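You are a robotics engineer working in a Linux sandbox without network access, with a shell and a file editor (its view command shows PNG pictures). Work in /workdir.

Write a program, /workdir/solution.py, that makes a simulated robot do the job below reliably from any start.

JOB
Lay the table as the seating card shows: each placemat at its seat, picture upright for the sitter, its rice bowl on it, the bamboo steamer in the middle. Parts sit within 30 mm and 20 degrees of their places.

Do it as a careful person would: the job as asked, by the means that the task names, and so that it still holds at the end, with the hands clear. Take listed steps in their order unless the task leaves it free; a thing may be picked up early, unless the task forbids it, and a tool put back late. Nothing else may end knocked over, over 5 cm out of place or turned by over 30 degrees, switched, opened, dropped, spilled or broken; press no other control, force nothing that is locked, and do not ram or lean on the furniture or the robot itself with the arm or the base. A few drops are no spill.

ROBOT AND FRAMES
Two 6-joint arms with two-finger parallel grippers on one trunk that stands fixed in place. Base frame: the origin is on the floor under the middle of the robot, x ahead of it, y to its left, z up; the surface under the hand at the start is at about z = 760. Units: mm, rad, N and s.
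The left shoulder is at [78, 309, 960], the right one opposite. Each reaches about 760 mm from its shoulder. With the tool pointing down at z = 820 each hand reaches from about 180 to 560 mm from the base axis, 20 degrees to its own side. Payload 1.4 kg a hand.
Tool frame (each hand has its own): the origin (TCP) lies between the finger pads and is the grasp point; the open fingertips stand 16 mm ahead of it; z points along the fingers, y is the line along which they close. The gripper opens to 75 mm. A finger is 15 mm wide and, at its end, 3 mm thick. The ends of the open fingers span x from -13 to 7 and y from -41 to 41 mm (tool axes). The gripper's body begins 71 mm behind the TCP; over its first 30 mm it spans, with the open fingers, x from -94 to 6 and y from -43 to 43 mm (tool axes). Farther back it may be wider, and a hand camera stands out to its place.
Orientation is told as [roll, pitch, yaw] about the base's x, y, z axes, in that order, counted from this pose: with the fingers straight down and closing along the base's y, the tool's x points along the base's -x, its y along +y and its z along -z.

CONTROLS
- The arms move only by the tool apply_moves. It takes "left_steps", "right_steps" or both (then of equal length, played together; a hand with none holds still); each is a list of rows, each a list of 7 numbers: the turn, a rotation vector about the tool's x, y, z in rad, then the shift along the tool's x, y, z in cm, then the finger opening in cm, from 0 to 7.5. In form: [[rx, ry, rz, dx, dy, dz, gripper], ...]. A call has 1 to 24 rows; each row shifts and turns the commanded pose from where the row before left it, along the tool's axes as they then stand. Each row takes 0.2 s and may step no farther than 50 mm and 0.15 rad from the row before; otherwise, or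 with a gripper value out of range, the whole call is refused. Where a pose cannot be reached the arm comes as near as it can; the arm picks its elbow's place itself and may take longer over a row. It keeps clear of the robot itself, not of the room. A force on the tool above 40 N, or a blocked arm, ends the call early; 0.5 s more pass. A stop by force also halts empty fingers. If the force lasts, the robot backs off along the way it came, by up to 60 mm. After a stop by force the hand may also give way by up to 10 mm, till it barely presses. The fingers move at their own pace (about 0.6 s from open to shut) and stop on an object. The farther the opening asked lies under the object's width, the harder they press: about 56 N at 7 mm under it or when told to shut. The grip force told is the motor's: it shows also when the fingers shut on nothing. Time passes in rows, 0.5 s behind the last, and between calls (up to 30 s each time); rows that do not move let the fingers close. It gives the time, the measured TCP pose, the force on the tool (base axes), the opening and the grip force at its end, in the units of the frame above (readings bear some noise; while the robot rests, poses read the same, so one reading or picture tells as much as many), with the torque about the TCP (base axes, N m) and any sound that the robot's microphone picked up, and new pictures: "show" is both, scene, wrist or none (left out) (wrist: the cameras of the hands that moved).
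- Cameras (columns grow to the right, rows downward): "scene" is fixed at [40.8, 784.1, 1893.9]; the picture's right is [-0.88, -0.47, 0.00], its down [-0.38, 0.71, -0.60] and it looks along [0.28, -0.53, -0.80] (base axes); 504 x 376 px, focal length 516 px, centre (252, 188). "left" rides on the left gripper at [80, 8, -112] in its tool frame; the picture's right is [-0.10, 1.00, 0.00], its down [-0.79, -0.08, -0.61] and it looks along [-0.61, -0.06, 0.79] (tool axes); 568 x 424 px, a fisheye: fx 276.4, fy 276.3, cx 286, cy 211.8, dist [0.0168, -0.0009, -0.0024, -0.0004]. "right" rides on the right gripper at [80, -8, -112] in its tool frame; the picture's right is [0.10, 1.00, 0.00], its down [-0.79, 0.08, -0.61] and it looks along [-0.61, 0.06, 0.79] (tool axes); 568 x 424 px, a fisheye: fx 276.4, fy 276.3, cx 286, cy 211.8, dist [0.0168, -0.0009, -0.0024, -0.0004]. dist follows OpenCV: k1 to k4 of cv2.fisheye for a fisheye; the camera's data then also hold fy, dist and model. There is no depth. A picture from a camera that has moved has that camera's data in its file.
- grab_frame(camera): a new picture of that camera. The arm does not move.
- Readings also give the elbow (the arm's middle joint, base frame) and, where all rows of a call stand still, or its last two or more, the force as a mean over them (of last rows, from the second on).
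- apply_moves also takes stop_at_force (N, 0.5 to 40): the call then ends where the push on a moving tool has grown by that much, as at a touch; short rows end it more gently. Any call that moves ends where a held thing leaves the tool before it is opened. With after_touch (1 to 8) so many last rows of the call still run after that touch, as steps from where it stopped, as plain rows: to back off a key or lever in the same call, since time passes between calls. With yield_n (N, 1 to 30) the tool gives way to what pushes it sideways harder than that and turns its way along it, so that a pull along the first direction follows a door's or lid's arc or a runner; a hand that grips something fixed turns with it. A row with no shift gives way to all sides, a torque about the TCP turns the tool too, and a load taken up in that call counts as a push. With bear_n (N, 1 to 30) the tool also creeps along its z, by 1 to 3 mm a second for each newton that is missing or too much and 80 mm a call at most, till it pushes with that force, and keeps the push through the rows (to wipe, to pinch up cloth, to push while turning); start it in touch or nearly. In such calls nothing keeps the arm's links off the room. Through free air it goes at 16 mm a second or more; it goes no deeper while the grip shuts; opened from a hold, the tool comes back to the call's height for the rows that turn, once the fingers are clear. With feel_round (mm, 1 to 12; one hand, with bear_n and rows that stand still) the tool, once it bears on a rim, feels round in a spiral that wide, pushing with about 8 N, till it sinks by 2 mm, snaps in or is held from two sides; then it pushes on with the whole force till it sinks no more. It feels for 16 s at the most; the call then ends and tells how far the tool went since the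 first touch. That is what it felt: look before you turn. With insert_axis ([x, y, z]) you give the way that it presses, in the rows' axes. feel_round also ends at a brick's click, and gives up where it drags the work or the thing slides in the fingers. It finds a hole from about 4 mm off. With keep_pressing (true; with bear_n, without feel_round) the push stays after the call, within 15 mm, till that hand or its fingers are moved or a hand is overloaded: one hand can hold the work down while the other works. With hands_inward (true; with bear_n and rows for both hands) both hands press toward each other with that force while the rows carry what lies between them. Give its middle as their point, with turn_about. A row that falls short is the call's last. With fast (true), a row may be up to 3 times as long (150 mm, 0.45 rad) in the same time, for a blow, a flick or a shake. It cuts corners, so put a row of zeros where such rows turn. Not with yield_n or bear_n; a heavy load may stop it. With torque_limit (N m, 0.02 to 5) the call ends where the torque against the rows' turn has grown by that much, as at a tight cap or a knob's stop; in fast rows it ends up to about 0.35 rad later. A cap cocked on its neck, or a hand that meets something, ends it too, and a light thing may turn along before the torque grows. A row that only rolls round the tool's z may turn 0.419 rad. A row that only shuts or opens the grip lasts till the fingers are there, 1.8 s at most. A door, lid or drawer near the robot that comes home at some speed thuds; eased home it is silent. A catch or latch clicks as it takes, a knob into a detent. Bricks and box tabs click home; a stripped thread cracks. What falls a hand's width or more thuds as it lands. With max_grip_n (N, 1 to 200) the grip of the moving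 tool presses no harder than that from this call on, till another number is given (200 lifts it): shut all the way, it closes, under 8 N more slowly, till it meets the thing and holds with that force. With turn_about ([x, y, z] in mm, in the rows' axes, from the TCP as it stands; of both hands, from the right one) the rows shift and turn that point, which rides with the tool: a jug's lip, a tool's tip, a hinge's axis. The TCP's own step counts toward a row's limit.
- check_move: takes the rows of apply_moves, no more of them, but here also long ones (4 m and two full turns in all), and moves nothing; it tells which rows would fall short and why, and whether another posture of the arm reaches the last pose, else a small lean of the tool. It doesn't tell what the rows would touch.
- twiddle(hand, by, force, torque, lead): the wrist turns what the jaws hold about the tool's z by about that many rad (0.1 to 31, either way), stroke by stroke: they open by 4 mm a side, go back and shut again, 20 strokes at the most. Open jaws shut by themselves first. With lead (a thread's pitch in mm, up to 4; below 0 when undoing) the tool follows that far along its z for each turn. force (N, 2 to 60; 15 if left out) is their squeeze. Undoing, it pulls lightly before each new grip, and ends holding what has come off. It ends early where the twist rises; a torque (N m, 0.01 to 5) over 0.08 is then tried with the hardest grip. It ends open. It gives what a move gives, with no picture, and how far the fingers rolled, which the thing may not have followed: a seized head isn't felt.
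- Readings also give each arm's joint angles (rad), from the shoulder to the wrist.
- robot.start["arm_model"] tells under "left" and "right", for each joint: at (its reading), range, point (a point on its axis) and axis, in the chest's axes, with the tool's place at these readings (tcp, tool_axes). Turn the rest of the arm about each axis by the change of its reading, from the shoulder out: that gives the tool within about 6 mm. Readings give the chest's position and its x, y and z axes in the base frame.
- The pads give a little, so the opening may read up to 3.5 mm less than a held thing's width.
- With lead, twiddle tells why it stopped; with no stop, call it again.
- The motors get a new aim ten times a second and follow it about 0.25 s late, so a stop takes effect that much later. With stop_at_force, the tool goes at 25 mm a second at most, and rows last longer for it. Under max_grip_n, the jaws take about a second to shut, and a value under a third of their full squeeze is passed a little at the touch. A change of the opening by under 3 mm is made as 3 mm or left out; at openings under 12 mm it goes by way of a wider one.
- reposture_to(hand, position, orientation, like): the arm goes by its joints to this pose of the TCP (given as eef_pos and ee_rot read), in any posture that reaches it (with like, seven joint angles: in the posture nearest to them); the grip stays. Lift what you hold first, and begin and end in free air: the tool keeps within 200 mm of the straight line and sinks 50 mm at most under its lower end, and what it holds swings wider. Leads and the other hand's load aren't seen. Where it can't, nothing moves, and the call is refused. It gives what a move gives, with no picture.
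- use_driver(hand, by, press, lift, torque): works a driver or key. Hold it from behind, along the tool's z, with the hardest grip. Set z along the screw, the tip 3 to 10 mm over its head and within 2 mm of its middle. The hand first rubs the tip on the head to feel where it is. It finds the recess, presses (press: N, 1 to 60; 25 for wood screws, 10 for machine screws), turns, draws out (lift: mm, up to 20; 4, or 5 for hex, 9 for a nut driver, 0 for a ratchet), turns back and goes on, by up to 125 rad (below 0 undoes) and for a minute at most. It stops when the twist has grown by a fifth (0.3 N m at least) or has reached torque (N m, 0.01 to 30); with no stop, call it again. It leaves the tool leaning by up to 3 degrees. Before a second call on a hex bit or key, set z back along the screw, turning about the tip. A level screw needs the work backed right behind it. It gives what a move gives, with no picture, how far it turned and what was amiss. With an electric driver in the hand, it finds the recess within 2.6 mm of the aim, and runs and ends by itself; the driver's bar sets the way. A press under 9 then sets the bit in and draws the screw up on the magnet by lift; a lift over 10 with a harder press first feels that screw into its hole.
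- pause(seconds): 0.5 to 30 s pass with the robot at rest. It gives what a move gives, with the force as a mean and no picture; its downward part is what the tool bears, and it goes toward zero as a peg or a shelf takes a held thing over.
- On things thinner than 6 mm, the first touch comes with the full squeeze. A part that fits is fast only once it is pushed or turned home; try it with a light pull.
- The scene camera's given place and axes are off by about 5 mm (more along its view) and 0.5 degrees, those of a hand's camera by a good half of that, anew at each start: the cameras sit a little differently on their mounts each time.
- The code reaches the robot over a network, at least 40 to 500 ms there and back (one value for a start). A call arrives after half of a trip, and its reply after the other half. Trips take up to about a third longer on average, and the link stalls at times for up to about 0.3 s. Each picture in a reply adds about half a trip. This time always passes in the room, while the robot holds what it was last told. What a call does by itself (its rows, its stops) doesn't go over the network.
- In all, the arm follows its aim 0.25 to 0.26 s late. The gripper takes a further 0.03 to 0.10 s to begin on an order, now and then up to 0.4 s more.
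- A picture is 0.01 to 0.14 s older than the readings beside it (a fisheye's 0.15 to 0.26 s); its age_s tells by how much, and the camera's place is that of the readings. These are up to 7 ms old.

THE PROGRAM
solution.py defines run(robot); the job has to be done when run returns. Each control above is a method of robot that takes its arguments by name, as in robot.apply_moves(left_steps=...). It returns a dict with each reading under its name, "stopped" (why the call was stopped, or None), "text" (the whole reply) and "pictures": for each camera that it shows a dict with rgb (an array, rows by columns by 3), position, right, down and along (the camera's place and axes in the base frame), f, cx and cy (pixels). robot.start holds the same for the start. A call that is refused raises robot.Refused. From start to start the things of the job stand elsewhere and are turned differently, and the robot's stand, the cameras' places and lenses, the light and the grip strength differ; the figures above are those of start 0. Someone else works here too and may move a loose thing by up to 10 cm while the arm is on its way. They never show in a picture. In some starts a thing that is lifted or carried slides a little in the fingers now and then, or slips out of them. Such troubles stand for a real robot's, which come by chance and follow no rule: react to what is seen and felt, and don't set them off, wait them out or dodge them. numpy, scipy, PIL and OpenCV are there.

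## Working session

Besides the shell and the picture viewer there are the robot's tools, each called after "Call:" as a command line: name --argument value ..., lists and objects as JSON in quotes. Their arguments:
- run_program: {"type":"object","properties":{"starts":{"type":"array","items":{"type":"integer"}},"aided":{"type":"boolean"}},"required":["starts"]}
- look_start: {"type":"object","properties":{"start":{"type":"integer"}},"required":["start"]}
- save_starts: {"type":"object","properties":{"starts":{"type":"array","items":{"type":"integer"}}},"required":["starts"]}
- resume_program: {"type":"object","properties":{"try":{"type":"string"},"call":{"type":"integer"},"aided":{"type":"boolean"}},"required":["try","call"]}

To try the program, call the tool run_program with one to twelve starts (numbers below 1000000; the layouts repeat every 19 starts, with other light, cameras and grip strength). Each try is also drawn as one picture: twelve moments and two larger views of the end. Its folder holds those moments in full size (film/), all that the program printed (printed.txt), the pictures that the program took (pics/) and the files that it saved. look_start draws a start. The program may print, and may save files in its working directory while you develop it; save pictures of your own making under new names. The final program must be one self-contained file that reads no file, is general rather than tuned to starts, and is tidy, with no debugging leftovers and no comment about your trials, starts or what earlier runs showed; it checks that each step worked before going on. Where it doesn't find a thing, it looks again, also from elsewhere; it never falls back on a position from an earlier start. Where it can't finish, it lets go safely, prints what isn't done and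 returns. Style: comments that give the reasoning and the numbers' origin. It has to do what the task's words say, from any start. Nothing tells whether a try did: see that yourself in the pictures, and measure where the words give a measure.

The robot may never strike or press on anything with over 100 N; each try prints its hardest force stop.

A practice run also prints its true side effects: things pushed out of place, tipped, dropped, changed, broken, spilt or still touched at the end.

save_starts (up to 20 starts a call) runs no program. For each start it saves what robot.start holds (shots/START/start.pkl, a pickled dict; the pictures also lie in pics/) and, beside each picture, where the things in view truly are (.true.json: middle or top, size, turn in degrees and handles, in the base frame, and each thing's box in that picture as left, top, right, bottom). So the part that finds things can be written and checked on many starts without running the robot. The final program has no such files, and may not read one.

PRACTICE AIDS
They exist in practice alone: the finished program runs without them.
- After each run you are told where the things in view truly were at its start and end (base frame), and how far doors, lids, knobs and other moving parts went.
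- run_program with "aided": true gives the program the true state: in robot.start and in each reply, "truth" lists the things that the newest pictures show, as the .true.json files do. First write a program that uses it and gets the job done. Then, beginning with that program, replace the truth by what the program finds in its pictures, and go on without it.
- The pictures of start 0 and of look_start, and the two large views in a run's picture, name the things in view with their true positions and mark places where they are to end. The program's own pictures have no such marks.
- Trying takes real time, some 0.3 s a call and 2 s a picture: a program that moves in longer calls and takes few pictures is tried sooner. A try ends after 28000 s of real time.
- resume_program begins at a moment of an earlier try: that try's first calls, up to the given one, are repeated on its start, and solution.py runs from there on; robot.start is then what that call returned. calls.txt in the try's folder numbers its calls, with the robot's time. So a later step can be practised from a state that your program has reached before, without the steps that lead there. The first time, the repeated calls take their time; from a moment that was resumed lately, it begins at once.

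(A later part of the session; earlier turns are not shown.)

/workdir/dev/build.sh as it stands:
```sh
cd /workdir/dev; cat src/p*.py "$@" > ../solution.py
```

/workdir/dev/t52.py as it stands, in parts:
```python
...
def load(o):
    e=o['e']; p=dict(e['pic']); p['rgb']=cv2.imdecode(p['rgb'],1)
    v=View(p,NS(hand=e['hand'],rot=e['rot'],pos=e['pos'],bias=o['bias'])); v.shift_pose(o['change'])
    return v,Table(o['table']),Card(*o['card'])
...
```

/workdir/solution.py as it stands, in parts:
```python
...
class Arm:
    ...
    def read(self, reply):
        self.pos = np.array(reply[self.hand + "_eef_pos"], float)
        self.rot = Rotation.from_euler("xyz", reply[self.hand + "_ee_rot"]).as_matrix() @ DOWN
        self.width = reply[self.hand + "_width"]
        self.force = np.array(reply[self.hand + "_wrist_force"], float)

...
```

```bash
cd /workdir; sh dev/build.sh logtail.py; python3 -c "import ast;ast.parse(open('solution.py').read())"
```

```text
(no output)
```

Call:
run_program --starts '[45,57,58,59,60,61,62,63,65,66,67,68]' --aided true

```text
start 45: the program ran to its end; ended at 1185 s after 647 calls; force stops 0; side effects: none; picture: runs/038_start45/film.png
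truly, at the start (base frame, mm): cat placemat middle [452.0, -56.0, 762.0], turned -27.0 degrees; rice bowl middle [293.0, 231.0, 789.0], turned -100.0 degrees; rabbit placemat middle [501.0, 129.0, 766.0], turned -157.0 degrees; rice bowl middle [280.0, 439.0, 789.0], turned 119.0 degrees; pink bear placemat middle [510.0, 130.0, 762.0], turned 88.0 degrees; rice bowl middle [502.0, 368.0, 789.0], turned -65.0 degrees; brown bear placemat middle [442.0, 26.0, 770.0], turned -165.0 degrees; rice bowl middle [289.0, -417.0, 789.0], turned 146.0 degrees; dog placemat middle [473.0, -42.0, 766.0], turned 48.0 degrees; rice bowl middle [296.0, -248.0, 789.0], turned -72.0 degrees; bamboo steamer middle [504.0, -311.0, 786.0], turned -153.0 degrees
truly, at the end (base frame, mm): cat placemat middle [288.0, 21.0, 762.0], turned -84.0 degrees; rice bowl middle [278.0, 17.0, 793.0], turned -125.0 degrees; rabbit placemat middle [479.0, 531.0, 762.0], turned -179.0 degrees; rice bowl middle [479.0, 529.0, 793.0], turned 87.0 degrees; pink bear placemat middle [652.0, 339.0, 762.0], turned 98.0 degrees; rice bowl middle [646.0, 328.0, 793.0], turned -6.0 degrees; brown bear placemat middle [678.0, -227.0, 762.0], turned 97.0 degrees; rice bowl middle [669.0, -232.0, 793.0], turned -60.0 degrees; dog placemat middle [535.0, -454.0, 762.0], turned 5.0 degrees; rice bowl middle [521.0, -458.0, 793.0], turned 149.0 degrees; bamboo steamer middle [499.0, 36.0, 786.0], turned 155.0 degrees
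The table is laid.
steps 36 time 1185 looks 118 cpu 139

start 57: the program ran to its end; ended at 4639 s after 1972 calls; force stops 0; side effects: none; picture: runs/038_start57/film.png
truly, at the start (base frame, mm): cat placemat middle [504.0, -119.0, 762.0], turned -24.0 degrees; rice bowl middle [340.0, 219.0, 789.0], turned 6.0 degrees; rabbit placemat middle [545.0, 67.0, 766.0], turned -154.0 degrees; rice bowl middle [321.0, 381.0, 789.0], turned 170.0 degrees; pink bear placemat middle [553.0, 69.0, 762.0], turned 91.0 degrees; rice bowl middle [559.0, 307.0, 789.0], turned 80.0 degrees; brown bear placemat middle [491.0, -38.0, 770.0], turned -162.0 degrees; rice bowl middle [360.0, -523.0, 789.0], turned -78.0 degrees; dog placemat middle [524.0, -104.0, 766.0], turned 51.0 degrees; rice bowl middle [326.0, -239.0, 789.0], turned -92.0 degrees; bamboo steamer middle [590.0, -387.0, 786.0], turned 72.0 degrees
truly, at the end (base frame, mm): cat placemat middle [504.0, -119.0, 762.0], turned -24.0 degrees; rice bowl middle [340.0, 219.0, 789.0], turned 6.0 degrees; rabbit placemat middle [545.0, 67.0, 766.0], turned -154.0 degrees; rice bowl middle [321.0, 381.0, 789.0], turned 170.0 degrees; pink bear placemat middle [553.0, 69.0, 762.0], turned 91.0 degrees; rice bowl middle [356.0, 506.0, 789.0], turned 122.0 degrees; brown bear placemat middle [491.0, -38.0, 770.0], turned -162.0 degrees; rice bowl middle [721.0, -286.0, 789.0], turned 67.0 degrees; dog placemat middle [524.0, -104.0, 766.0], turned 51.0 degrees; rice bowl middle [318.0, -241.0, 789.0], turned 18.0 degrees; bamboo steamer middle [368.0, -404.0, 786.0], turned 60.0 degrees
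Could not set a bowl in its place: right arm: stopped in row 9 (right hand): the held thing left the tool; the commanded pose is now the measured one
Not done: no mat lies rightly at the seat at [ 585. -509.]; no mat lies rightly at the seat at [526. 478.]; no mat lies rightly at the seat at [327. -28.]; no mat lies rightly at the seat at [693. 269.]; no mat lies rightly at the seat at [ 726. -283.]; no bowl stands at [693. 269.]; no bowl stands at [ 585. -509.]; no bowl stands at [526. 478.]; no bowl stands at [327. -28.]; no steamer stands at [548. -16.]
steps 80 time 4639 looks 421 cpu 551

start 58: the program ran to its end; ended at 1130 s after 556 calls; force stops 0; side effects: none; picture: runs/038_start58/film.png
truly, at the start (base frame, mm): cat placemat middle [496.0, -110.0, 762.0], turned -28.0 degrees; rice bowl middle [355.0, 164.0, 789.0], turned 174.0 degrees; rabbit placemat middle [551.0, 73.0, 766.0], turned -158.0 degrees; rice bowl middle [311.0, 321.0, 789.0], turned 84.0 degrees; pink bear placemat middle [560.0, 74.0, 762.0], turned 87.0 degrees; rice bowl middle [515.0, 283.0, 789.0], turned 41.0 degrees; brown bear placemat middle [489.0, -28.0, 770.0], turned -166.0 degrees; rice bowl middle [346.0, -484.0, 789.0], turned -51.0 degrees; dog placemat middle [517.0, -97.0, 766.0], turned 47.0 degrees; rice bowl middle [318.0, -233.0, 789.0], turned -88.0 degrees; bamboo steamer middle [567.0, -380.0, 786.0], turned -37.0 degrees
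truly, at the end (base frame, mm): cat placemat middle [330.0, -35.0, 762.0], turned -85.0 degrees; rice bowl middle [319.0, -34.0, 793.0], turned 146.0 degrees; rabbit placemat middle [531.0, 485.0, 762.0], turned -168.0 degrees; rice bowl middle [527.0, 486.0, 793.0], turned 161.0 degrees; pink bear placemat middle [681.0, 272.0, 762.0], turned 97.0 degrees; rice bowl middle [686.0, 274.0, 793.0], turned 77.0 degrees; brown bear placemat middle [724.0, -281.0, 762.0], turned 96.0 degrees; rice bowl middle [724.0, -289.0, 793.0], turned -109.0 degrees; dog placemat middle [590.0, -504.0, 762.0], turned 5.0 degrees; rice bowl middle [588.0, -514.0, 793.0], turned 16.0 degrees; bamboo steamer middle [551.0, -19.0, 786.0], turned -115.0 degrees
The table is laid.
steps 31 time 1130 looks 95 cpu 115

start 59: the program ran to its end; ended at 945 s after 526 calls; force stops 0; side effects: none; picture: runs/038_start59/film.png
truly, at the start (base frame, mm): cat placemat middle [505.0, -114.0, 762.0], turned -18.0 degrees; rice bowl middle [320.0, 211.0, 789.0], turned -109.0 degrees; rabbit placemat middle [527.0, 75.0, 766.0], turned -148.0 degrees; rice bowl middle [353.0, 378.0, 789.0], turned 166.0 degrees; pink bear placemat middle [536.0, 77.0, 762.0], turned 97.0 degrees; rice bowl middle [546.0, 325.0, 789.0], turned -88.0 degrees; brown bear placemat middle [484.0, -35.0, 770.0], turned -156.0 degrees; rice bowl middle [376.0, -467.0, 789.0], turned -16.0 degrees; dog placemat middle [524.0, -98.0, 766.0], turned 57.0 degrees; rice bowl middle [313.0, -235.0, 789.0], turned -7.0 degrees; bamboo steamer middle [589.0, -389.0, 786.0], turned -50.0 degrees
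truly, at the end (base frame, mm): cat placemat middle [336.0, -38.0, 762.0], turned -83.0 degrees; rice bowl middle [326.0, -41.0, 793.0], turned -125.0 degrees; rabbit placemat middle [533.0, 487.0, 762.0], turned -179.0 degrees; rice bowl middle [530.0, 483.0, 793.0], turned -172.0 degrees; pink bear placemat middle [703.0, 279.0, 762.0], turned 96.0 degrees; rice bowl middle [700.0, 281.0, 793.0], turned 70.0 degrees; brown bear placemat middle [726.0, -275.0, 762.0], turned 92.0 degrees; rice bowl middle [722.0, -278.0, 793.0], turned -3.0 degrees; dog placemat middle [591.0, -508.0, 762.0], turned 5.0 degrees; rice bowl middle [588.0, -511.0, 793.0], turned 56.0 degrees; bamboo steamer middle [556.0, -21.0, 786.0], turned 137.0 degrees
The table is laid.
steps 27 time 945 looks 88 cpu 112

start 60: the program ran to its end; ended at 1092 s after 560 calls; force stops 1, the hardest at 40 N; side effects: none; picture: runs/038_start60/film.png
truly, at the start (base frame, mm): cat placemat middle [474.0, -163.0, 762.0], turned -23.0 degrees; rice bowl middle [258.0, 190.0, 789.0], turned 66.0 degrees; rabbit placemat middle [513.0, 23.0, 766.0], turned -153.0 degrees; rice bowl middle [273.0, 350.0, 789.0], turned 100.0 degrees; pink bear placemat middle [522.0, 25.0, 762.0], turned 92.0 degrees; rice bowl middle [492.0, 275.0, 789.0], turned -89.0 degrees; brown bear placemat middle [460.0, -83.0, 770.0], turned -161.0 degrees; rice bowl middle [258.0, -485.0, 789.0], turned 34.0 degrees; dog placemat middle [494.0, -149.0, 766.0], turned 52.0 degrees; rice bowl middle [263.0, -238.0, 789.0], turned 5.0 degrees; bamboo steamer middle [491.0, -403.0, 786.0], turned -154.0 degrees
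truly, at the end (base frame, mm): cat placemat middle [283.0, -68.0, 762.0], turned -92.0 degrees; rice bowl middle [285.0, -68.0, 793.0], turned 54.0 degrees; rabbit placemat middle [477.0, 433.0, 762.0], turned 179.0 degrees; rice bowl middle [473.0, 435.0, 793.0], turned 159.0 degrees; pink bear placemat middle [644.0, 219.0, 762.0], turned 91.0 degrees; rice bowl middle [641.0, 217.0, 793.0], turned -168.0 degrees; brown bear placemat middle [671.0, -331.0, 762.0], turned 91.0 degrees; rice bowl middle [666.0, -331.0, 793.0], turned -34.0 degrees; dog placemat middle [538.0, -556.0, 762.0], turned -5.0 degrees; rice bowl middle [529.0, -558.0, 793.0], turned 102.0 degrees; bamboo steamer middle [495.0, -66.0, 786.0], turned 168.0 degrees
Could not set a bowl in its place: left arm: stopped in row 1 (left hand): the force on the tool passed its limit at 40 N (the readings are from after the stop); the commanded pose is now the measured one
The table is laid.
steps 31 time 1092 looks 101 cpu 127

start 61: the program ran to its end; ended at 943 s after 549 calls; force stops 1, the hardest at 40 N; side effects: none; picture: runs/038_start61/film.png
truly, at the start (base frame, mm): cat placemat middle [502.0, -114.0, 762.0], turned -27.0 degrees; rice bowl middle [295.0, 177.0, 789.0], turned 64.0 degrees; rabbit placemat middle [554.0, 69.0, 766.0], turned -157.0 degrees; rice bowl middle [317.0, 403.0, 789.0], turned -98.0 degrees; pink bear placemat middle [563.0, 70.0, 762.0], turned 88.0 degrees; rice bowl middle [505.0, 273.0, 789.0], turned 176.0 degrees; brown bear placemat middle [493.0, -33.0, 770.0], turned -165.0 degrees; rice bowl middle [352.0, -477.0, 789.0], turned -166.0 degrees; dog placemat middle [523.0, -101.0, 766.0], turned 48.0 degrees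; rice bowl middle [321.0, -243.0, 789.0], turned -91.0 degrees; bamboo steamer middle [576.0, -343.0, 786.0], turned 172.0 degrees
truly, at the end (base frame, mm): cat placemat middle [328.0, -24.0, 762.0], turned -95.0 degrees; rice bowl middle [317.0, -26.0, 793.0], turned 42.0 degrees; rabbit placemat middle [532.0, 489.0, 762.0], turned 178.0 degrees; rice bowl middle [529.0, 494.0, 793.0], turned -123.0 degrees; pink bear placemat middle [678.0, 275.0, 762.0], turned 95.0 degrees; rice bowl middle [686.0, 279.0, 793.0], turned 89.0 degrees; brown bear placemat middle [724.0, -281.0, 762.0], turned 91.0 degrees; rice bowl middle [722.0, -283.0, 793.0], turned -175.0 degrees; dog placemat middle [589.0, -510.0, 762.0], turned -1.0 degrees; rice bowl middle [581.0, -505.0, 793.0], turned -34.0 degrees; bamboo steamer middle [552.0, -15.0, 786.0], turned 123.0 degrees
Could not park a bowl: the fingers missed the bowl's rim
Could not peel a mat off: right arm: stopped in row 3 (right hand): the force on the tool passed its limit at 40 N (the readings are from after the stop); the commanded pose is now the measured one
The table is laid.
steps 32 time 943 looks 95 cpu 115

start 62: the program ran to its end; ended at 2234 s after 1362 calls; force stops 0; side effects: none; picture: runs/038_start62/film.png
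truly, at the start (base frame, mm): cat placemat middle [431.0, -40.0, 762.0], turned -35.0 degrees; rice bowl middle [249.0, 238.0, 789.0], turned 7.0 degrees; rabbit placemat middle [509.0, 134.0, 766.0], turned -165.0 degrees; rice bowl middle [302.0, 436.0, 789.0], turned -124.0 degrees; pink bear placemat middle [518.0, 134.0, 762.0], turned 80.0 degrees; rice bowl middle [479.0, 362.0, 789.0], turned -78.0 degrees; brown bear placemat middle [434.0, 42.0, 770.0], turned -173.0 degrees; rice bowl middle [300.0, -442.0, 789.0], turned -109.0 degrees; dog placemat middle [454.0, -30.0, 766.0], turned 40.0 degrees; rice bowl middle [268.0, -254.0, 789.0], turned -20.0 degrees; bamboo steamer middle [514.0, -339.0, 786.0], turned 137.0 degrees; seating card middle [707.0, -14.0, 874.0], turned -93.0 degrees
truly, at the end (base frame, mm): cat placemat middle [285.0, 20.0, 762.0], turned -88.0 degrees; rice bowl middle [249.0, 238.0, 789.0], turned 7.0 degrees; rabbit placemat middle [686.0, 563.0, 764.0], turned 152.0 degrees; rice bowl middle [237.0, 390.0, 789.0], turned 173.0 degrees; pink bear placemat middle [564.0, 466.0, 762.0], turned 11.0 degrees; rice bowl middle [261.0, 541.0, 789.0], turned -59.0 degrees; brown bear placemat middle [674.0, -244.0, 762.0], turned 93.0 degrees; rice bowl middle [391.0, -513.0, 789.0], turned -88.0 degrees; dog placemat middle [534.0, -459.0, 762.0], turned 7.0 degrees; rice bowl middle [242.0, -133.0, 789.0], turned 1.0 degrees; bamboo steamer middle [332.0, -274.0, 786.0], turned 115.0 degrees
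Not done: no mat lies rightly at the seat at [481. 528.]; no mat lies rightly at the seat at [647. 316.]; no bowl stands at [ 674. -241.]; no bowl stands at [647. 316.]; no bowl stands at [ 533. -461.]; no bowl stands at [481. 528.]; no bowl stands at [281.  25.]; no steamer stands at [500.  33.]
steps 80 time 2234 looks 212 cpu 227

start 63: the program ran to its end; ended at 815 s after 463 calls; force stops 0; side effects: none; picture: runs/038_start63/film.png
truly, at the start (base frame, mm): cat placemat middle [438.0, -56.0, 762.0], turned -39.0 degrees; rice bowl middle [249.0, 155.0, 789.0], turned -92.0 degrees; rabbit placemat middle [526.0, 113.0, 766.0], turned -169.0 degrees; rice bowl middle [266.0, 394.0, 789.0], turned -84.0 degrees; pink bear placemat middle [535.0, 112.0, 762.0], turned 76.0 degrees; rice bowl middle [440.0, 333.0, 789.0], turned -20.0 degrees; brown bear placemat middle [446.0, 26.0, 770.0], turned -177.0 degrees; rice bowl middle [305.0, -460.0, 789.0], turned -143.0 degrees; dog placemat middle [461.0, -47.0, 766.0], turned 36.0 degrees; rice bowl middle [322.0, -248.0, 789.0], turned -88.0 degrees; bamboo steamer middle [541.0, -379.0, 786.0], turned -119.0 degrees
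truly, at the end (base frame, mm): cat placemat middle [275.0, -29.0, 762.0], turned -91.0 degrees; rice bowl middle [267.0, -34.0, 793.0], turned -103.0 degrees; rabbit placemat middle [480.0, 483.0, 762.0], turned -174.0 degrees; rice bowl middle [474.0, 479.0, 793.0], turned -125.0 degrees; pink bear placemat middle [652.0, 281.0, 762.0], turned 96.0 degrees; rice bowl middle [652.0, 279.0, 793.0], turned 30.0 degrees; brown bear placemat middle [685.0, -279.0, 762.0], turned 83.0 degrees; rice bowl middle [678.0, -287.0, 793.0], turned 19.0 degrees; dog placemat middle [542.0, -503.0, 762.0], turned 2.0 degrees; rice bowl middle [531.0, -512.0, 793.0], turned -64.0 degrees; bamboo steamer middle [502.0, -19.0, 786.0], turned 177.0 degrees
The table is laid.
steps 25 time 815 looks 80 cpu 101

start 65: the program ran to its end; ended at 1070 s after 558 calls; force stops 0; side effects: none; picture: runs/038_start65/film.png
truly, at the start (base frame, mm): cat placemat middle [453.0, -28.0, 762.0], turned -39.0 degrees; rice bowl middle [276.0, 197.0, 789.0], turned 53.0 degrees; rabbit placemat middle [540.0, 142.0, 766.0], turned -169.0 degrees; rice bowl middle [278.0, 382.0, 789.0], turned 54.0 degrees; pink bear placemat middle [549.0, 141.0, 762.0], turned 76.0 degrees; rice bowl middle [494.0, 363.0, 789.0], turned -4.0 degrees; brown bear placemat middle [460.0, 54.0, 770.0], turned -177.0 degrees; rice bowl middle [313.0, -473.0, 789.0], turned 118.0 degrees; dog placemat middle [476.0, -19.0, 766.0], turned 36.0 degrees; rice bowl middle [287.0, -245.0, 789.0], turned 115.0 degrees; bamboo steamer middle [550.0, -336.0, 786.0], turned 130.0 degrees
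truly, at the end (base frame, mm): cat placemat middle [283.0, 18.0, 762.0], turned -89.0 degrees; rice bowl middle [278.0, 25.0, 793.0], turned 30.0 degrees; rabbit placemat middle [475.0, 526.0, 762.0], turned -170.0 degrees; rice bowl middle [468.0, 526.0, 793.0], turned 12.0 degrees; pink bear placemat middle [649.0, 317.0, 762.0], turned 87.0 degrees; rice bowl middle [640.0, 325.0, 793.0], turned -106.0 degrees; brown bear placemat middle [665.0, -234.0, 762.0], turned 98.0 degrees; rice bowl middle [675.0, -237.0, 793.0], turned -77.0 degrees; dog placemat middle [540.0, -454.0, 762.0], turned 3.0 degrees; rice bowl middle [542.0, -454.0, 793.0], turned -52.0 degrees; bamboo steamer middle [499.0, 37.0, 786.0], turned 141.0 degrees
The table is laid.
steps 31 time 1070 looks 98 cpu 121

start 66: the program ran to its end; ended at 1116 s after 656 calls; force stops 0; side effects: none; picture: runs/038_start66/film.png
truly, at the start (base frame, mm): cat placemat middle [489.0, -97.0, 762.0], turned -20.0 degrees; rice bowl middle [249.0, 236.0, 789.0], turned -160.0 degrees; rabbit placemat middle [517.0, 92.0, 766.0], turned -150.0 degrees; rice bowl middle [244.0, 468.0, 789.0], turned 135.0 degrees; pink bear placemat middle [526.0, 94.0, 762.0], turned 95.0 degrees; rice bowl middle [505.0, 392.0, 789.0], turned -101.0 degrees; brown bear placemat middle [470.0, -17.0, 770.0], turned -158.0 degrees; rice bowl middle [334.0, -442.0, 789.0], turned 169.0 degrees; dog placemat middle [508.0, -81.0, 766.0], turned 55.0 degrees; rice bowl middle [255.0, -241.0, 789.0], turned 79.0 degrees; bamboo steamer middle [520.0, -315.0, 786.0], turned 179.0 degrees
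truly, at the end (base frame, mm): cat placemat middle [283.0, 27.0, 762.0], turned -78.0 degrees; rice bowl middle [279.0, 29.0, 793.0], turned 171.0 degrees; rabbit placemat middle [484.0, 532.0, 762.0], turned -176.0 degrees; rice bowl middle [481.0, 530.0, 793.0], turned 79.0 degrees; pink bear placemat middle [644.0, 310.0, 762.0], turned 90.0 degrees; rice bowl middle [642.0, 315.0, 793.0], turned -1.0 degrees; brown bear placemat middle [684.0, -232.0, 762.0], turned 91.0 degrees; rice bowl middle [685.0, -229.0, 793.0], turned -114.0 degrees; dog placemat middle [540.0, -462.0, 762.0], turned -4.0 degrees; rice bowl middle [534.0, -462.0, 793.0], turned 151.0 degrees; bamboo steamer middle [497.0, 38.0, 786.0], turned 143.0 degrees
Did not park a bowl: something is not where it was seen
The table is laid.
steps 36 time 1116 looks 110 cpu 138

start 67: the program ran to its end; ended at 1229 s after 661 calls; force stops 0; side effects: none; picture: runs/038_start67/film.png
truly, at the start (base frame, mm): cat placemat middle [504.0, -110.0, 762.0], turned -20.0 degrees; rice bowl middle [267.0, 176.0, 789.0], turned -82.0 degrees; rabbit placemat middle [532.0, 79.0, 766.0], turned -150.0 degrees; rice bowl middle [266.0, 371.0, 789.0], turned -37.0 degrees; pink bear placemat middle [541.0, 81.0, 762.0], turned 95.0 degrees; rice bowl middle [494.0, 301.0, 789.0], turned -95.0 degrees; brown bear placemat middle [485.0, -30.0, 770.0], turned -158.0 degrees; rice bowl middle [264.0, -513.0, 789.0], turned -104.0 degrees; dog placemat middle [523.0, -94.0, 766.0], turned 55.0 degrees; rice bowl middle [270.0, -301.0, 789.0], turned 121.0 degrees; bamboo steamer middle [512.0, -362.0, 786.0], turned 144.0 degrees
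truly, at the end (base frame, mm): cat placemat middle [270.0, -21.0, 762.0], turned -83.0 degrees; rice bowl middle [271.0, -26.0, 793.0], turned -104.0 degrees; rabbit placemat middle [476.0, 480.0, 762.0], turned -167.0 degrees; rice bowl middle [477.0, 476.0, 793.0], turned -76.0 degrees; pink bear placemat middle [650.0, 269.0, 762.0], turned 96.0 degrees; rice bowl middle [641.0, 270.0, 793.0], turned 178.0 degrees; brown bear placemat middle [677.0, -286.0, 762.0], turned 88.0 degrees; rice bowl middle [673.0, -281.0, 793.0], turned 71.0 degrees; dog placemat middle [544.0, -505.0, 762.0], turned 4.0 degrees; rice bowl middle [534.0, -508.0, 793.0], turned 154.0 degrees; bamboo steamer middle [493.0, -13.0, 786.0], turned 47.0 degrees
The table is laid.
steps 34 time 1229 looks 119 cpu 154

start 68: the program ran to its end; ended at 991 s after 601 calls; force stops 0; side effects: none; picture: runs/038_start68/film.png
truly, at the start (base frame, mm): cat placemat middle [445.0, -45.0, 762.0], turned -48.0 degrees; rice bowl middle [241.0, 168.0, 789.0], turned -86.0 degrees; rabbit placemat middle [558.0, 109.0, 766.0], turned -178.0 degrees; rice bowl middle [284.0, 408.0, 789.0], turned -71.0 degrees; pink bear placemat middle [567.0, 106.0, 762.0], turned 67.0 degrees; rice bowl middle [477.0, 332.0, 789.0], turned -49.0 degrees; brown bear placemat middle [465.0, 35.0, 770.0], turned 174.0 degrees; rice bowl middle [280.0, -462.0, 789.0], turned -145.0 degrees; dog placemat middle [469.0, -40.0, 766.0], turned 27.0 degrees; rice bowl middle [251.0, -249.0, 789.0], turned -123.0 degrees; bamboo steamer middle [503.0, -383.0, 786.0], turned -151.0 degrees
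truly, at the end (base frame, mm): cat placemat middle [273.0, -10.0, 762.0], turned -84.0 degrees; rice bowl middle [276.0, -8.0, 793.0], turned -105.0 degrees; rabbit placemat middle [473.0, 486.0, 762.0], turned -167.0 degrees; rice bowl middle [474.0, 480.0, 793.0], turned -101.0 degrees; pink bear placemat middle [641.0, 277.0, 762.0], turned 89.0 degrees; rice bowl middle [641.0, 281.0, 793.0], turned -131.0 degrees; brown bear placemat middle [683.0, -275.0, 762.0], turned 84.0 degrees; rice bowl middle [684.0, -284.0, 793.0], turned -131.0 degrees; dog placemat middle [541.0, -507.0, 762.0], turned 3.0 degrees; rice bowl middle [536.0, -509.0, 793.0], turned -43.0 degrees; bamboo steamer middle [491.0, -7.0, 786.0], turned 159.0 degrees
Did not park a bowl: something is not where it was seen
Could not park a bowl: the fingers missed the bowl's rim
Did not park a bowl: something is not where it was seen
Could not park a bowl: the fingers missed the bowl's rim
Did not park a bowl: something is not where it was seen
The table is laid.
steps 35 time 992 looks 111 cpu 136
```

```bash
cd /workdir; head -70 runs/038_start57/dbg.txt | cut -c1-330
```

```text
table [567. -14.] 3.42037013565501 [ 701. 1242.] [[0, 1, 2, 3], [0, 1, 2, 3], [1, 2, 3], [0, 3], [0, 1], [0, 1], [0, 3]]
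card [ -11. -495.  -11.  494. -240.   -0.  143.  275.  143. -278.] [-27.  -1.] [10.  6.  7.  9.  8.]
card view right 470 [0] (array([819., -29.]), np.float64(5.265834333199094)) True
MAP bowl[336 220] bowl[318 381] brown[490 -37]a-105/4 dog[ 523 -105]/1 rabbit[545  69]a-21/1 mat[ 504 -119] mat[480 -19] bowl[ 356 -522] bowl[ 323 -239] bowl[561 308] steamer[ 588 -387] bias [ 3.  1.  1. -1.  1.  2.] [-2.  0.  2.  1. -0. -0.]
STEP 0 c12 t24 park a bowl l bowl[561 308] to [364. 514.]  
  hover [('bowl', array([560., 308.]), 4)] [-0. -0.]
  grasp [ 0. -1. -1.] width 13.7
  carried [-3. -2.  6.] sag 13.0 width 12.9
  set [-1.  2.  2.] width 12.5
  look#6 l bowl[359 506]d[-6 -8] ERR pink b[553.  69.]z762t0 map mat[480 -19] da0
  look#7 r ERR pink b[553.  69.]z762t0 map mat[480 -19] da0
STEP 1 c33 t78 park a bowl r bowl[ 358 -523] to [ 339. -580.]  
  hover [('bowl', array([ 357., -525.]), 4)] [-0. -2.]
  grasp [-1. -2. -2.] width 12.9
  carried [2. 4. 5.] sag 9.0 width 12.2
  set [ 0. -2. -2.] width 12.2
  look#9 r ERR pink b[553.  69.]z762t0 map mat[480 -19] da0
STEP 2 c49 t108 park a steamer r steamer[ 589 -386] to [ 369. -408.]  
  hover [('steamer', array([ 592., -386.]), 5)] [3. 0.]
  grasp [ 1.  0. -1.] width 5.3
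  carried [-11.   5.  10.] sag 18.100000000000023 width 4.9
  set [-0. -1. -2.] width 4.9
  HINDERED ['time: 135.7', "right hand out of reach, approached as far as the arm can: row 1 (row 1: the arm can't take that pose from this posture; short by 0.0 mm and 0.052 rad)", "right joints allow a turn about the tool's z of: [0.698, -3.665]"] [ 289. -378.  802.] [ 303. -379.  802.] [-28.  11. 124. 177.   1.  76.]
  look#11 r steamer[ 361 -403]d[-8  4] ERR pink b[553.  69.]z762t0 map mat[480 -19] da0
  look#12 r ERR pink b[553.  69.]z762t0 map mat[480 -19] da0
  look#13 r ERR pink b[553.  69.]z762t0 map mat[480 -19] da0
  look#14 r ERR pink b[553.  69.]z762t0 map mat[480 -19] da0
  look#15 r ERR pink b[553.  69.]z762t0 map mat[480 -19] da0
  look#16 l ERR pink b[553.  69.]z762t0 map mat[480 -19] da0
SEARCH ['no mat lies rightly at the seat at [ 585. -509.]', 'no mat lies rightly at the seat at [526. 478.]', 'no mat lies rightly at the seat at [327. -28.]', 'no mat lies rightly at the seat at [693. 269.]', 'no mat lies rightly at the seat at [ 726. -283.]', 'no bowl stands at [ 726. -283.]', 'no bowl stands at [693. 269.]', 
  look#17 l ERR pink b[553.  69.]z762t0 map mat[480 -19] da0
  look#18 l ERR pink b[553.  69.]z762t0 map mat[480 -19] da0
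  look#19 l ERR pink b[553.  69.]z762t0 map mat[480 -19] da0
  look#20 l ERR pink b[553.  69.]z762t0 map mat[480 -19] da0
  look#21 r ERR pink b[553.  69.]z762t0 map mat[480 -19] da0
  look#22 r ERR pink b[553.  69.]z762t0 map mat[480 -19] da0
  look#23 r ERR pink b[553.  69.]z762t0 map mat[480 -19] da0
  look#24 r ERR pink b[553.  69.]z762t0 map mat[480 -19] da0
  look#25 l ERR rabbit[545.  67.]z766t0 map rabbit[546  68]a120/1 da-143 pink b[553.  69.]z762t0 map mat[480 -19] da0
  look#26 r ERR pink b[553.  69.]z762t0 map mat[480 -19] da0
STEP 3 c99 t226 set a bowl in its place r bowl[ 338 -577] to [ 726. -283.]  
  hover [('bowl', array([ 342., -577.]), 4)] [ 4. -0.]
  grasp [-1.  0. -2.] width 11.8
  carried [-13.  -1.  -4.] sag 9.399999999999977 width 11.0
  set [  1.   0. -10.] width 11.0
  look#28 r bowl[ 718 -287]d[-8 -4] ERR pink b[553.  69.]z762t0 map mat[480 -19] da0
STEP 4 c116 t269 park a bowl r bowl[ 718 -287] to [ 389. -577.]  
  hover [('bowl', array([ 724., -285.]), 4)] [6. 1.]
  grasp [-2. -1. -4.] width 12.5
  carried [-8.  6. 12.] sag 21.299999999999955 width 4.9
  set [ 4. -6.  3.] width 4.9
  look#30 r ERR pink b[553.  69.]z762t0 map mat[480 -19] da0
  look#31 r ERR pink b[553.  69.]z762t0 map mat[480 -19] da0
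  look#32 r ERR pink b[553.  69.]z762t0 map mat[480 -19] da0
  look#33 r ERR pink b[553.  69.]z762t0 map mat[480 -19] da0
  look#34 r ERR pink b[553.  69.]z762t0 map mat[480 -19] da0
  look#35 l ERR pink b[553.  69.]z762t0 map mat[480 -19] da0
SEARCH ['no mat lies rightly at the seat at [ 585. -509.]', 'no mat lies rightly at the seat at [526. 478.]', 'no mat lies rightly at the seat at [327. -28.]', 'no mat lies rightly at the seat at [693. 269.]', 'no mat lies rightly at the seat at [ 726. -283.]', 'no bowl stands at [ 726. -283.]', 'no bowl stands at [693. 269.]', 
  look#36 l ERR pink b[553.  69.]z762t0 map mat[480 -19] da0
  look#37 l ERR pink b[553.  69.]z762t0 map mat[480 -19] da0
  look#38 l ERR pink b[553.  69.]z762t0 map mat[480 -19] da0
  look#39 l ERR pink b[553.  69.]z762t0 map mat[480 -19] da0
  look#40 r ERR pink b[553.  69.]z762t0 map mat[480 -19] da0
  look#41 r ERR pink b[553.  69.]z762t0 map mat[480 -19] da0
  look#42 r ERR pink b[553.  69.]z762t0 map mat[480 -19] da0
  look#43 r ERR pink b[553.  69.]z762t0 map mat[480 -19] da0
  look#44 l ERR rabbit[545.  67.]z766t0 map rabbit[545  69]a117/1 da-140 pink b[553.  69.]z762t0 map mat[480 -19] da0
  look#45 r ERR pink b[553.  69.]z762t0 map mat[480 -19] da0
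STEP 5 c167 t392 set a bowl in its place r bowl[ 388 -579] to [ 726. -283.]  
  hover [('bowl', array([ 393., -582.]), 4)] [ 4. -3.]
```

```bash
cd /workdir; python3 dev/brief.py runs/038_start62 0 45 | cut -c1-260
```

```text
table [518 35] 3.14 [699 1238] [[0, 1, 2, 3], [1, 2, 3], [0, 1, 2, 3], [0, 3], [0, 1], [0, 1], [0]]
card [-11 -495 -239 0 -10 494 143 -277 144 273] [-26 -1] [9 7 6 9 10]
card view right 470 [0] (([706, -17]), -3.44) True
MAP bowl[247 238] bowl[301 433] bowl[480 361] brown[435 47]a-93/3 dog[454 -31]/1 mat[432 -41] rabbit[510 136]a-12 bowl[267 -255] bowl[298 -443] steamer[512 -340] bias [1 2 -0 -1 -0 3] [-0 -0 -2 0 1 4]

0 c12 t19 park l bowl[480 361] to [329 576]  => h [-4 -2] #6 l bowl[330 566]d[2 -10] #7 r
1 c32 t65 park r bowl[267 -257] to [247 -129]  => h [-0 4] #9 r
2 c48 t92 park r steamer[512 -337] to [336 -275]  => h [1 -2] #11 r
3 c64 t118 card r card to (([707, 1]), -4.94)  => 
   card (([706, -6]), -4.02) expected [707 1] -4.94
4 c75 t139 card r card to (([709, 9]), -4.78)  => 
   card (([708, 8]), -4.76) expected [709 9] -4.78 #16 r
5 c88 t163 peel r brown[430 46]a-93/3 to [332 93] rho 63 tilt 0.25 => #18 r brown[340 90]/2d[8 -3] dog[451 -28]a-36/1d[1 -1] #19 r
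6 c103 t190 peel r brown[341 91]/2 to [296 72] rho 60 tilt 0.20 => #21 r #22 r
7 c119 t218 peel r dog[450 -27]a-36/1 to [541 -131] rho 77 tilt 0.15 => #24 r brown[296 78]a-84d[0 0] dog[549 -140]a18/1d[8 -9] cat[432 -41]a-48d[2 -4] 
   card (([708, 8]), -4.68) expected [708 8] -4.76 #26 r
8 c138 t252 peel r dog[547 -136]a18/1 to [514 -212] rho 60 tilt 0.20 => #28 r dog[524 -226]a18d[10 -14] 
   card (([708, 9]), -4.61) expected [708 8] -4.68 #30 r
9 c156 t282 drag r dog[522 -222]a18 to [535 -460] turn 18 rho 52 tilt 0.20 => #32 r dog[532 -461]a-3d[-3 -1] #33 l rabbit[503 138]a-9d[-9 4] #34 r
10 c177 t320 park r bowl[297 -442] to [389 -522]  => h [-5 -0] #36 r bowl[387 -513]d[-2 9] #37 r #38 l
11 c198 t358 aside l rabbit[503 138]a-9 to [497 245] turn -7 rho 52 tilt 0.20 => #40 l rabbit[505 236]a-3d[8 -9] #41 l #42 l
12 c216 t389 skim l rabbit[500 240]a-3 to [508 278]  => thick 7.6 3.6 5.7 5.6 6.0 5.3 5.1 5.7 5.3 7.2 #44 l +pink[513 235]a21 rabbit[526 331]a-3/1d[18 53] #45 l
13 c242 t425 peel l rabbit[522 333]a-3/1 to [498 425] rho 60 tilt 0.00 => #47 l rabbit[507 424]a-3/1d[10 -1] pink[496 327]a21d[-15 90] #48 l
14 c258 t451 peel l rabbit[503 426]a-3/1 to [498 517] rho 63 tilt 0.00 => #50 l rabbit[512 516]a-0/1d[14 -1] pink[493 418]a24d[0 89] #51 l
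15 c273 t476 peel l rabbit[509 516]a-0/1 to [547 546] rho 67 tilt 0.45 => #53 l rabbit[552 548]a9/1d[5 2] pink[512 454]a36d[21 37] #54 l #55 l
16 c290 t509 aside l brown[297 71]a-84 to [422 151] turn -47 rho 64 tilt 0.00 => #57 l brown[396 186]d[-27 36]
17 c304 t532 drag r cat[431 -43]a-48 to [279 22] turn -43 rho 75 tilt 0.05 => #59 r brown[396 186]a-3d[1 0] cat[303 33]a-0d[24 11]
18 c320 t561 drag l cat[303 33]a-0 to [279 22] turn 0 rho 52 tilt 0.20 => #61 l #62 l cat[285 18]a3d[0 0]
19 c336 t589 drag r brown[399 185]a-0 to [536 -236] turn 0 rho 35 tilt 0.45 => #64 r brown[537 -245]d[1 -9] #65 l pink[504 462]a36d[-4 7]
20 c360 t635 peel l rabbit[545 555]a9/1 to [641 330] rho 67 tilt 0.60 => #67 l rabbit[696 332]a84/1d[55 2] pink[547 360]a78d[43 -102] #68 l
21 c378 t670 peel l rabbit[695 336]a84/1 to [571 550] rho 60 tilt 0.50 => #70 l rabbit[593 598]a36/1d[22 48] pink[488 482]a36d[-56 118] #71 l rabbit[586 604]a36/1d[-7 6] pink[482 488]a36d[-6 6]
22 c398 t704 peel l rabbit[586 604]a36/1 to [644 557] rho 64 tilt 0.65 => #73 l rabbit[667 553]a36/1d[23 -4] pink[551 460]a51d[68 -28] #74 l
23 c413 t732 peel l rabbit[665 554]a36/1 to [665 307] rho 67 tilt 0.65 => #76 l rabbit[706 330]a66/1d[41 23] pink[570 358]a96d[20 -103] #77 l ERR pink b[569 361]z762t0 map pink[568 359]a102 da-5 #78 r brown[535 -245]a-0d[-1 -0] ERR pink b[569 361]z762t0 map pi
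24 c436 t775 drag r brown[535 -245]a-0 to [675 -248] turn 0 rho 15 tilt 0.55 => #80 r brown[681 -248]a-0d[6 -0] ERR pink b[569 361]z762t0 map pink[568 359]a102 da-5 
   card (([708, 8]), -4.74) expected [708 9] -4.61
25 c454 t805 drag r brown[681 -248]a-0 to [669 -248] turn -0 rho 75 tilt 0.30 => #83 r brown[672 -248]a-0d[3 -0] ERR pink b[569 361]z762t0 map pink[568 359]a102 da-5 
   card (([707, 8]), -4.69) expected [708 8] -4.74 #85 l ERR pink b[569 361]z762t0 map pink[568 360]a102 da-5
26 c471 t834 peel l rabbit[706 332]a66/1 to [664 488] rho 67 tilt 0.65 => #87 l rabbit[696 507]a33/1d[32 19] pink[567 436]a72d[-1 76] #88 l
27 c487 t863 peel l rabbit[695 511]a33/1 to [672 564] rho 60 tilt 0.60 => #90 l rabbit[678 578]a30/1d[6 14] pink[558 497]a66d[-9 57] #91 l
28 c503 t888 peel l rabbit[672 582]a30/1 to [702 439] rho 63 tilt 0.65 => #93 l rabbit[729 429]a36/1d[27 -10] pink[600 381]a84d[47 -119] #94 l
29 c519 t919 peel l rabbit[728 432]a36/1 to [658 539] rho 67 tilt 0.60 => #96 l rabbit[667 554]a33/1d[9 15] pink[558 488]a66d[-41 103] #97 l #98 l bowl[307 433]d[6 -8]
30 c538 t957 park l bowl[334 566] to [230 551]  => h [-5 2] #100 l #101 l
31 c556 t986 peel l rabbit[666 555]a33/1 to [666 327] rho 67 tilt 0.65 => #103 l rabbit[693 469]a51/1d[26 142] pink[570 447]a87d[13 -41] #104 l #105 l
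32 c576 t1026 park l bowl[304 433] to [278 413]  => h [-3 -3] #107 l bowl[279 403]d[1 -10] #108 l
33 c594 t1056 peel l rabbit[691 472]a48/1 to [649 316] rho 60 tilt 0.65 => #110 l rabbit[684 289]a90/1d[35 -27] pink[566 349]a120d[-3 -101] #111 l #112 l -pink[567 352]a120
34 c612 t1091 park l bowl[279 403] to [248 402]  => h [-2 -3] #114 l #115 l +pink[566 353]a120
35 c630 t1119 peel l rabbit[684 293]a90/1 to [643 482] rho 63 tilt 0.65 => #117 l rabbit[685 490]a33/1d[42 8] pink[549 409]a93d[-17 56] #118 l
36 c649 t1150 peel l rabbit[683 494]a33/1 to [675 550] rho 60 tilt 0.65 => #120 l rabbit[686 557]a33/1d[11 7] pink[566 463]a81d[18 52] #121 l #122 l
37 c667 t1181 park l bowl[254 399] to [288 404]  => h [-2 -2] #124 l
38 c683 t1205 park l bowl[291 399] to [258 402]  => h [-3 -2] #126 l
39 c699 t1229 park l bowl[255 400] to [288 404]  => h [-2 -1] #128 l
40 c715 t1254 park l bowl[285 397] to [259 382]  => h [-1 -0] #130 l
41 c731 t1277 park l bowl[262 379] to [289 394]  => h [-2 -0] #132 l
42 c747 t1301 park l bowl[289 392] to [259 392]  => h [-1 -1] #134 l
43 c763 t1325 park l bowl[264 387] to [299 384]  => h [-2 0] #136 l
44 c779 t1348 park l bowl[300 383] to [278 403]  => h [-1 -1] #138 l
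```

```bash
cd /workdir; awk '/^STEP (7|8|12|13|14|15|20|21|22|23) /{p=1} /^STEP (9|16|24) /{p=0} p' runs/038_start62/dbg.txt | cut -c1-250
```

```text
STEP 7 c119 t218 peel a mat off r dog[450 -27]a-36/1 to [ 541. -131.]  press [ 74. -20.] rho 77 move [  52. -162.] tilt 0.15 rolls [-1. -2.]
  hover [] None
  bare 1124 7
  slide err [-1. -6.] lead [ 2. -5.] z 766 F 8
  slide err [-4. -2.] lead [ 0. -9.] z 764 F 10
  slide err [-4.  8.] lead [ -3. -11.] z 765 F 9
  slide err [ 0. -4.] lead [-6. -5.] z 765 F 8
  look#24 r brown[296  78]a-84d[0 0] dog[ 549 -140]a18/1d[ 8 -9] cat[432 -41]a-48d[ 2 -4] ERR pink b[518. 134.]z762t0 map None da0
  card (array([708.,   8.]), np.float64(-4.68819870685115)) expected [708.   8.] -4.760450286089595
  look#26 r ERR pink b[518. 134.]z762t0 map None da0
STEP 8 c138 t252 peel a mat off r dog[ 547 -136]a18/1 to [ 514. -212.]  press [-58. -16.] rho 60 move [-30. -95.] tilt 0.20 rolls [ 0. -0.]
  hover [] None
  bare 1502 3
  slide err [-4.  0.] lead [-2. -5.] z 763 F 8
  slide err [-7. -6.] lead [-5. -4.] z 763 F 9
  look#28 r dog[ 524 -226]a18d[ 10 -14] ERR pink b[518. 134.]z762t0 map None da0
  card (array([708.,   9.]), np.float64(-4.616042023899839)) expected [708.   8.] -4.68819870685115
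  look#30 r ERR pink b[518. 134.]z762t0 map None da0
STEP 12 c216 t389 skim a mat off l rabbit[500 240]a-3 to [508. 278.]  
  hover [] None
  bare 1374 0
  skim: thick 7.6
   h 3.6
   h 5.7
   h 5.6
   h 6.0
   h 5.3
   h 5.1
   h 5.7
   h 5.3
   h 7.2
  look#44 l +pink[513 235]a21 rabbit[526 331]a-3/1d[18 53]
  look#45 l
STEP 13 c242 t425 peel a mat off l rabbit[522 333]a-3/1 to [498. 425.]  press [-16.  58.] rho 60 move [-26.  97.] tilt 0.00 rolls [1. 2.]
  hover [] None
  bare 1459 0
  slide err [-3. -2.] lead [-1.  5.] z 763 F 9
  slide err [-3. -0.] lead [-4.  3.] z 763 F 9
  look#47 l rabbit[507 424]a-3/1d[10 -1] pink[496 327]a21d[-15  90]
  look#48 l
STEP 14 c258 t451 peel a mat off l rabbit[503 426]a-3/1 to [498. 517.]  press [-32.  55.] rho 63 move [  3. 100.] tilt 0.00 rolls [1. 2.]
  hover [('bowl', array([298., 437.]), 3)] None
  bare 1454 0
  slide err [-2. -4.] lead [0. 5.] z 764 F 7
  slide err [-2.  2.] lead [-2.  2.] z 765 F 8
  look#50 l rabbit[512 516]a-0/1d[14 -1] pink[493 418]a24d[ 0 89]
  look#51 l
STEP 15 c273 t476 peel a mat off l rabbit[509 516]a-0/1 to [547. 546.]  press [ 0. 67.] rho 67 move [50. 32.] tilt 0.45 rolls [-1. -1.]
  hover [('bowl', array([330., 582.]), 11)] None
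  bare 968 0
  slide err [-4. -8.] lead [4. 3.] z 767 F 14
  slide err [ 3. -1.] lead [ 1. -4.] z 767 F 15
  look#53 l rabbit[552 548]a9/1d[5 2] pink[512 454]a36d[21 37]
  look#54 l
  look#55 l
STEP 20 c360 t635 peel a mat off l rabbit[545 555]a9/1 to [641. 330.]  press [ 65. -17.] rho 67 move [  85. -267.] tilt 0.60 rolls [-1. -1.]
  hover [] None
  bare 1478 0
  slide err [  0. -16.] lead [ 2. -5.] z 767 F 11
  slide err [-7. 10.] lead [  2. -18.] z 767 F 7
  slide err [-1.  4.] lead [ -3. -10.] z 767 F 7
  slide err [ 1. -2.] lead [-4. -6.] z 766 F 10
  slide err [-0.  2.] lead [-3. -8.] z 766 F 9
  slide err [-1.  1.] lead [-3. -7.] z 767 F 9
  look#67 l rabbit[696 332]a84/1d[55  2] pink[547 360]a78d[  43 -102]
  look#68 l
STEP 21 c378 t670 peel a mat off l rabbit[695 336]a84/1 to [571. 550.]  press [-30.  52.] rho 60 move [-130.  225.] tilt 0.50 rolls [-1. -1.]
  hover [] None
  bare 1423 0
  slide err [-10.   2.] lead [-2.  4.] z 769 F 8
  slide err [-4. -2.] lead [-10.   6.] z 769 F 9
  slide err [-2.  2.] lead [-14.   5.] z 769 F 6
  slide err [ 4. -5.] lead [-16.   7.] z 768 F 9
  slide err [ 2. -2.] lead [-12.   3.] z 769 F 6
  slide err [-2.  6.] lead [-11.   1.] z 768 F 7
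  look#70 l rabbit[593 598]a36/1d[22 48] pink[488 482]a36d[-56 118]
  look#71 l rabbit[586 604]a36/1d[-7  6] pink[482 488]a36d[-6  6]
STEP 22 c398 t704 peel a mat off l rabbit[586 604]a36/1 to [644. 557.]  press [  0. -64.] rho 64 move [ 76. -49.] tilt 0.65 rolls [-1. -1.]
  hover [] None
  bare 1362 0
  slide err [-7.  2.] lead [ 4. -3.] z 769 F 10
  slide err [-0. -3.] lead [-1. -1.] z 769 F 12
  look#73 l rabbit[667 553]a36/1d[23 -4] pink[551 460]a51d[ 68 -28]
  look#74 l
STEP 23 c413 t732 peel a mat off l rabbit[665 554]a36/1 to [665. 307.]  press [  0. -67.] rho 67 move [   0. -260.] tilt 0.65 rolls [-1. -1.]
  hover [] None
  bare 1464 0
  slide err [-2. -2.] lead [ 0. -5.] z 767 F 8
  slide err [-5. -2.] lead [-2. -7.] z 767 F 10
  slide err [-0.  1.] lead [-5. -9.] z 765 F 9
  slide err [ 2. 13.] lead [-5. -8.] z 763 F 7
  slide err [2. 1.] lead [-4.  2.] z 761 F 9
  slide err [ 1. -8.] lead [-2.  3.] z 761 F 9
  look#76 l rabbit[706 330]a66/1d[41 23] pink[570 358]a96d[  20 -103]
  look#77 l ERR pink b[569. 361.]z762t0 map pink[568 359]a102 da-5
  look#78 r brown[ 535 -245]a-0d[-1 -0] ERR pink b[569. 361.]z762t0 map pink[568 359]a102 da-5
```

```bash
cd /workdir/dev; cat > t80.py <<'EOF'
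import pickle,sys,cv2,numpy as np
run=sys.argv[1]; ids=[int(a) for a in sys.argv[2:]]
L=pickle.load(open(f'../runs/{run}/log.pkl','rb'))
ims=[]
for i in ids:
    im=cv2.imdecode(L[i]['pic']['rgb'],1)[::-1,::-1,::-1].copy()
    cv2.putText(im,f"#{i}",(5,25),0,0.8,(0,255,255),2); ims.append(im)
    print(i,[(x['name'][:5],np.round(x['centre']).astype(int).tolist(),round(x['tilt'],1)) for x in L[i]['truth'] if 'mat' in x['name']])
while len(ims)%3: ims.append(0*ims[0])
cv2.imwrite('/tmp/v.png',np.vstack([np.hstack(ims[i:i+3]) for i in range(0,len(ims),3)]))
EOF
python3 t80.py 038_start62 45 48 51 68 71 77
```

```text
45 [('cat p', [433, -42, 762], 0), ('rabbi', [526, 333, 765], 2), ('pink ', [513, 236, 762], 0), ('brown', [296, 72, 762], 0), ('dog p', [534, -459, 762], 0)]
48 [('cat p', [433, -42, 762], 0), ('rabbi', [506, 427, 765], 2), ('pink ', [495, 328, 762], 0), ('brown', [296, 72, 762], 0), ('dog p', [534, -459, 762], 0)]
51 [('cat p', [433, -42, 762], 0), ('rabbi', [510, 520, 765], 2), ('pink ', [491, 420, 762], 0), ('brown', [296, 72, 762], 0), ('dog p', [534, -459, 762], 0)]
68 [('cat p', [285, 20, 762], 0), ('rabbi', [697, 336, 764], 1), ('pink ', [546, 362, 762], 0), ('brown', [538, -242, 762], 0), ('dog p', [534, -459, 762], 0)]
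71 [('cat p', [285, 20, 762], 0), ('rabbi', [591, 603, 764], 1), ('pink ', [486, 483, 762], 0), ('brown', [538, -242, 762], 0), ('dog p', [534, -459, 762], 0)]
77 [('cat p', [285, 20, 762], 0), ('rabbi', [708, 334, 764], 2), ('pink ', [569, 361, 762], 0), ('brown', [538, -242, 762], 0), ('dog p', [534, -459, 762], 0)]
```

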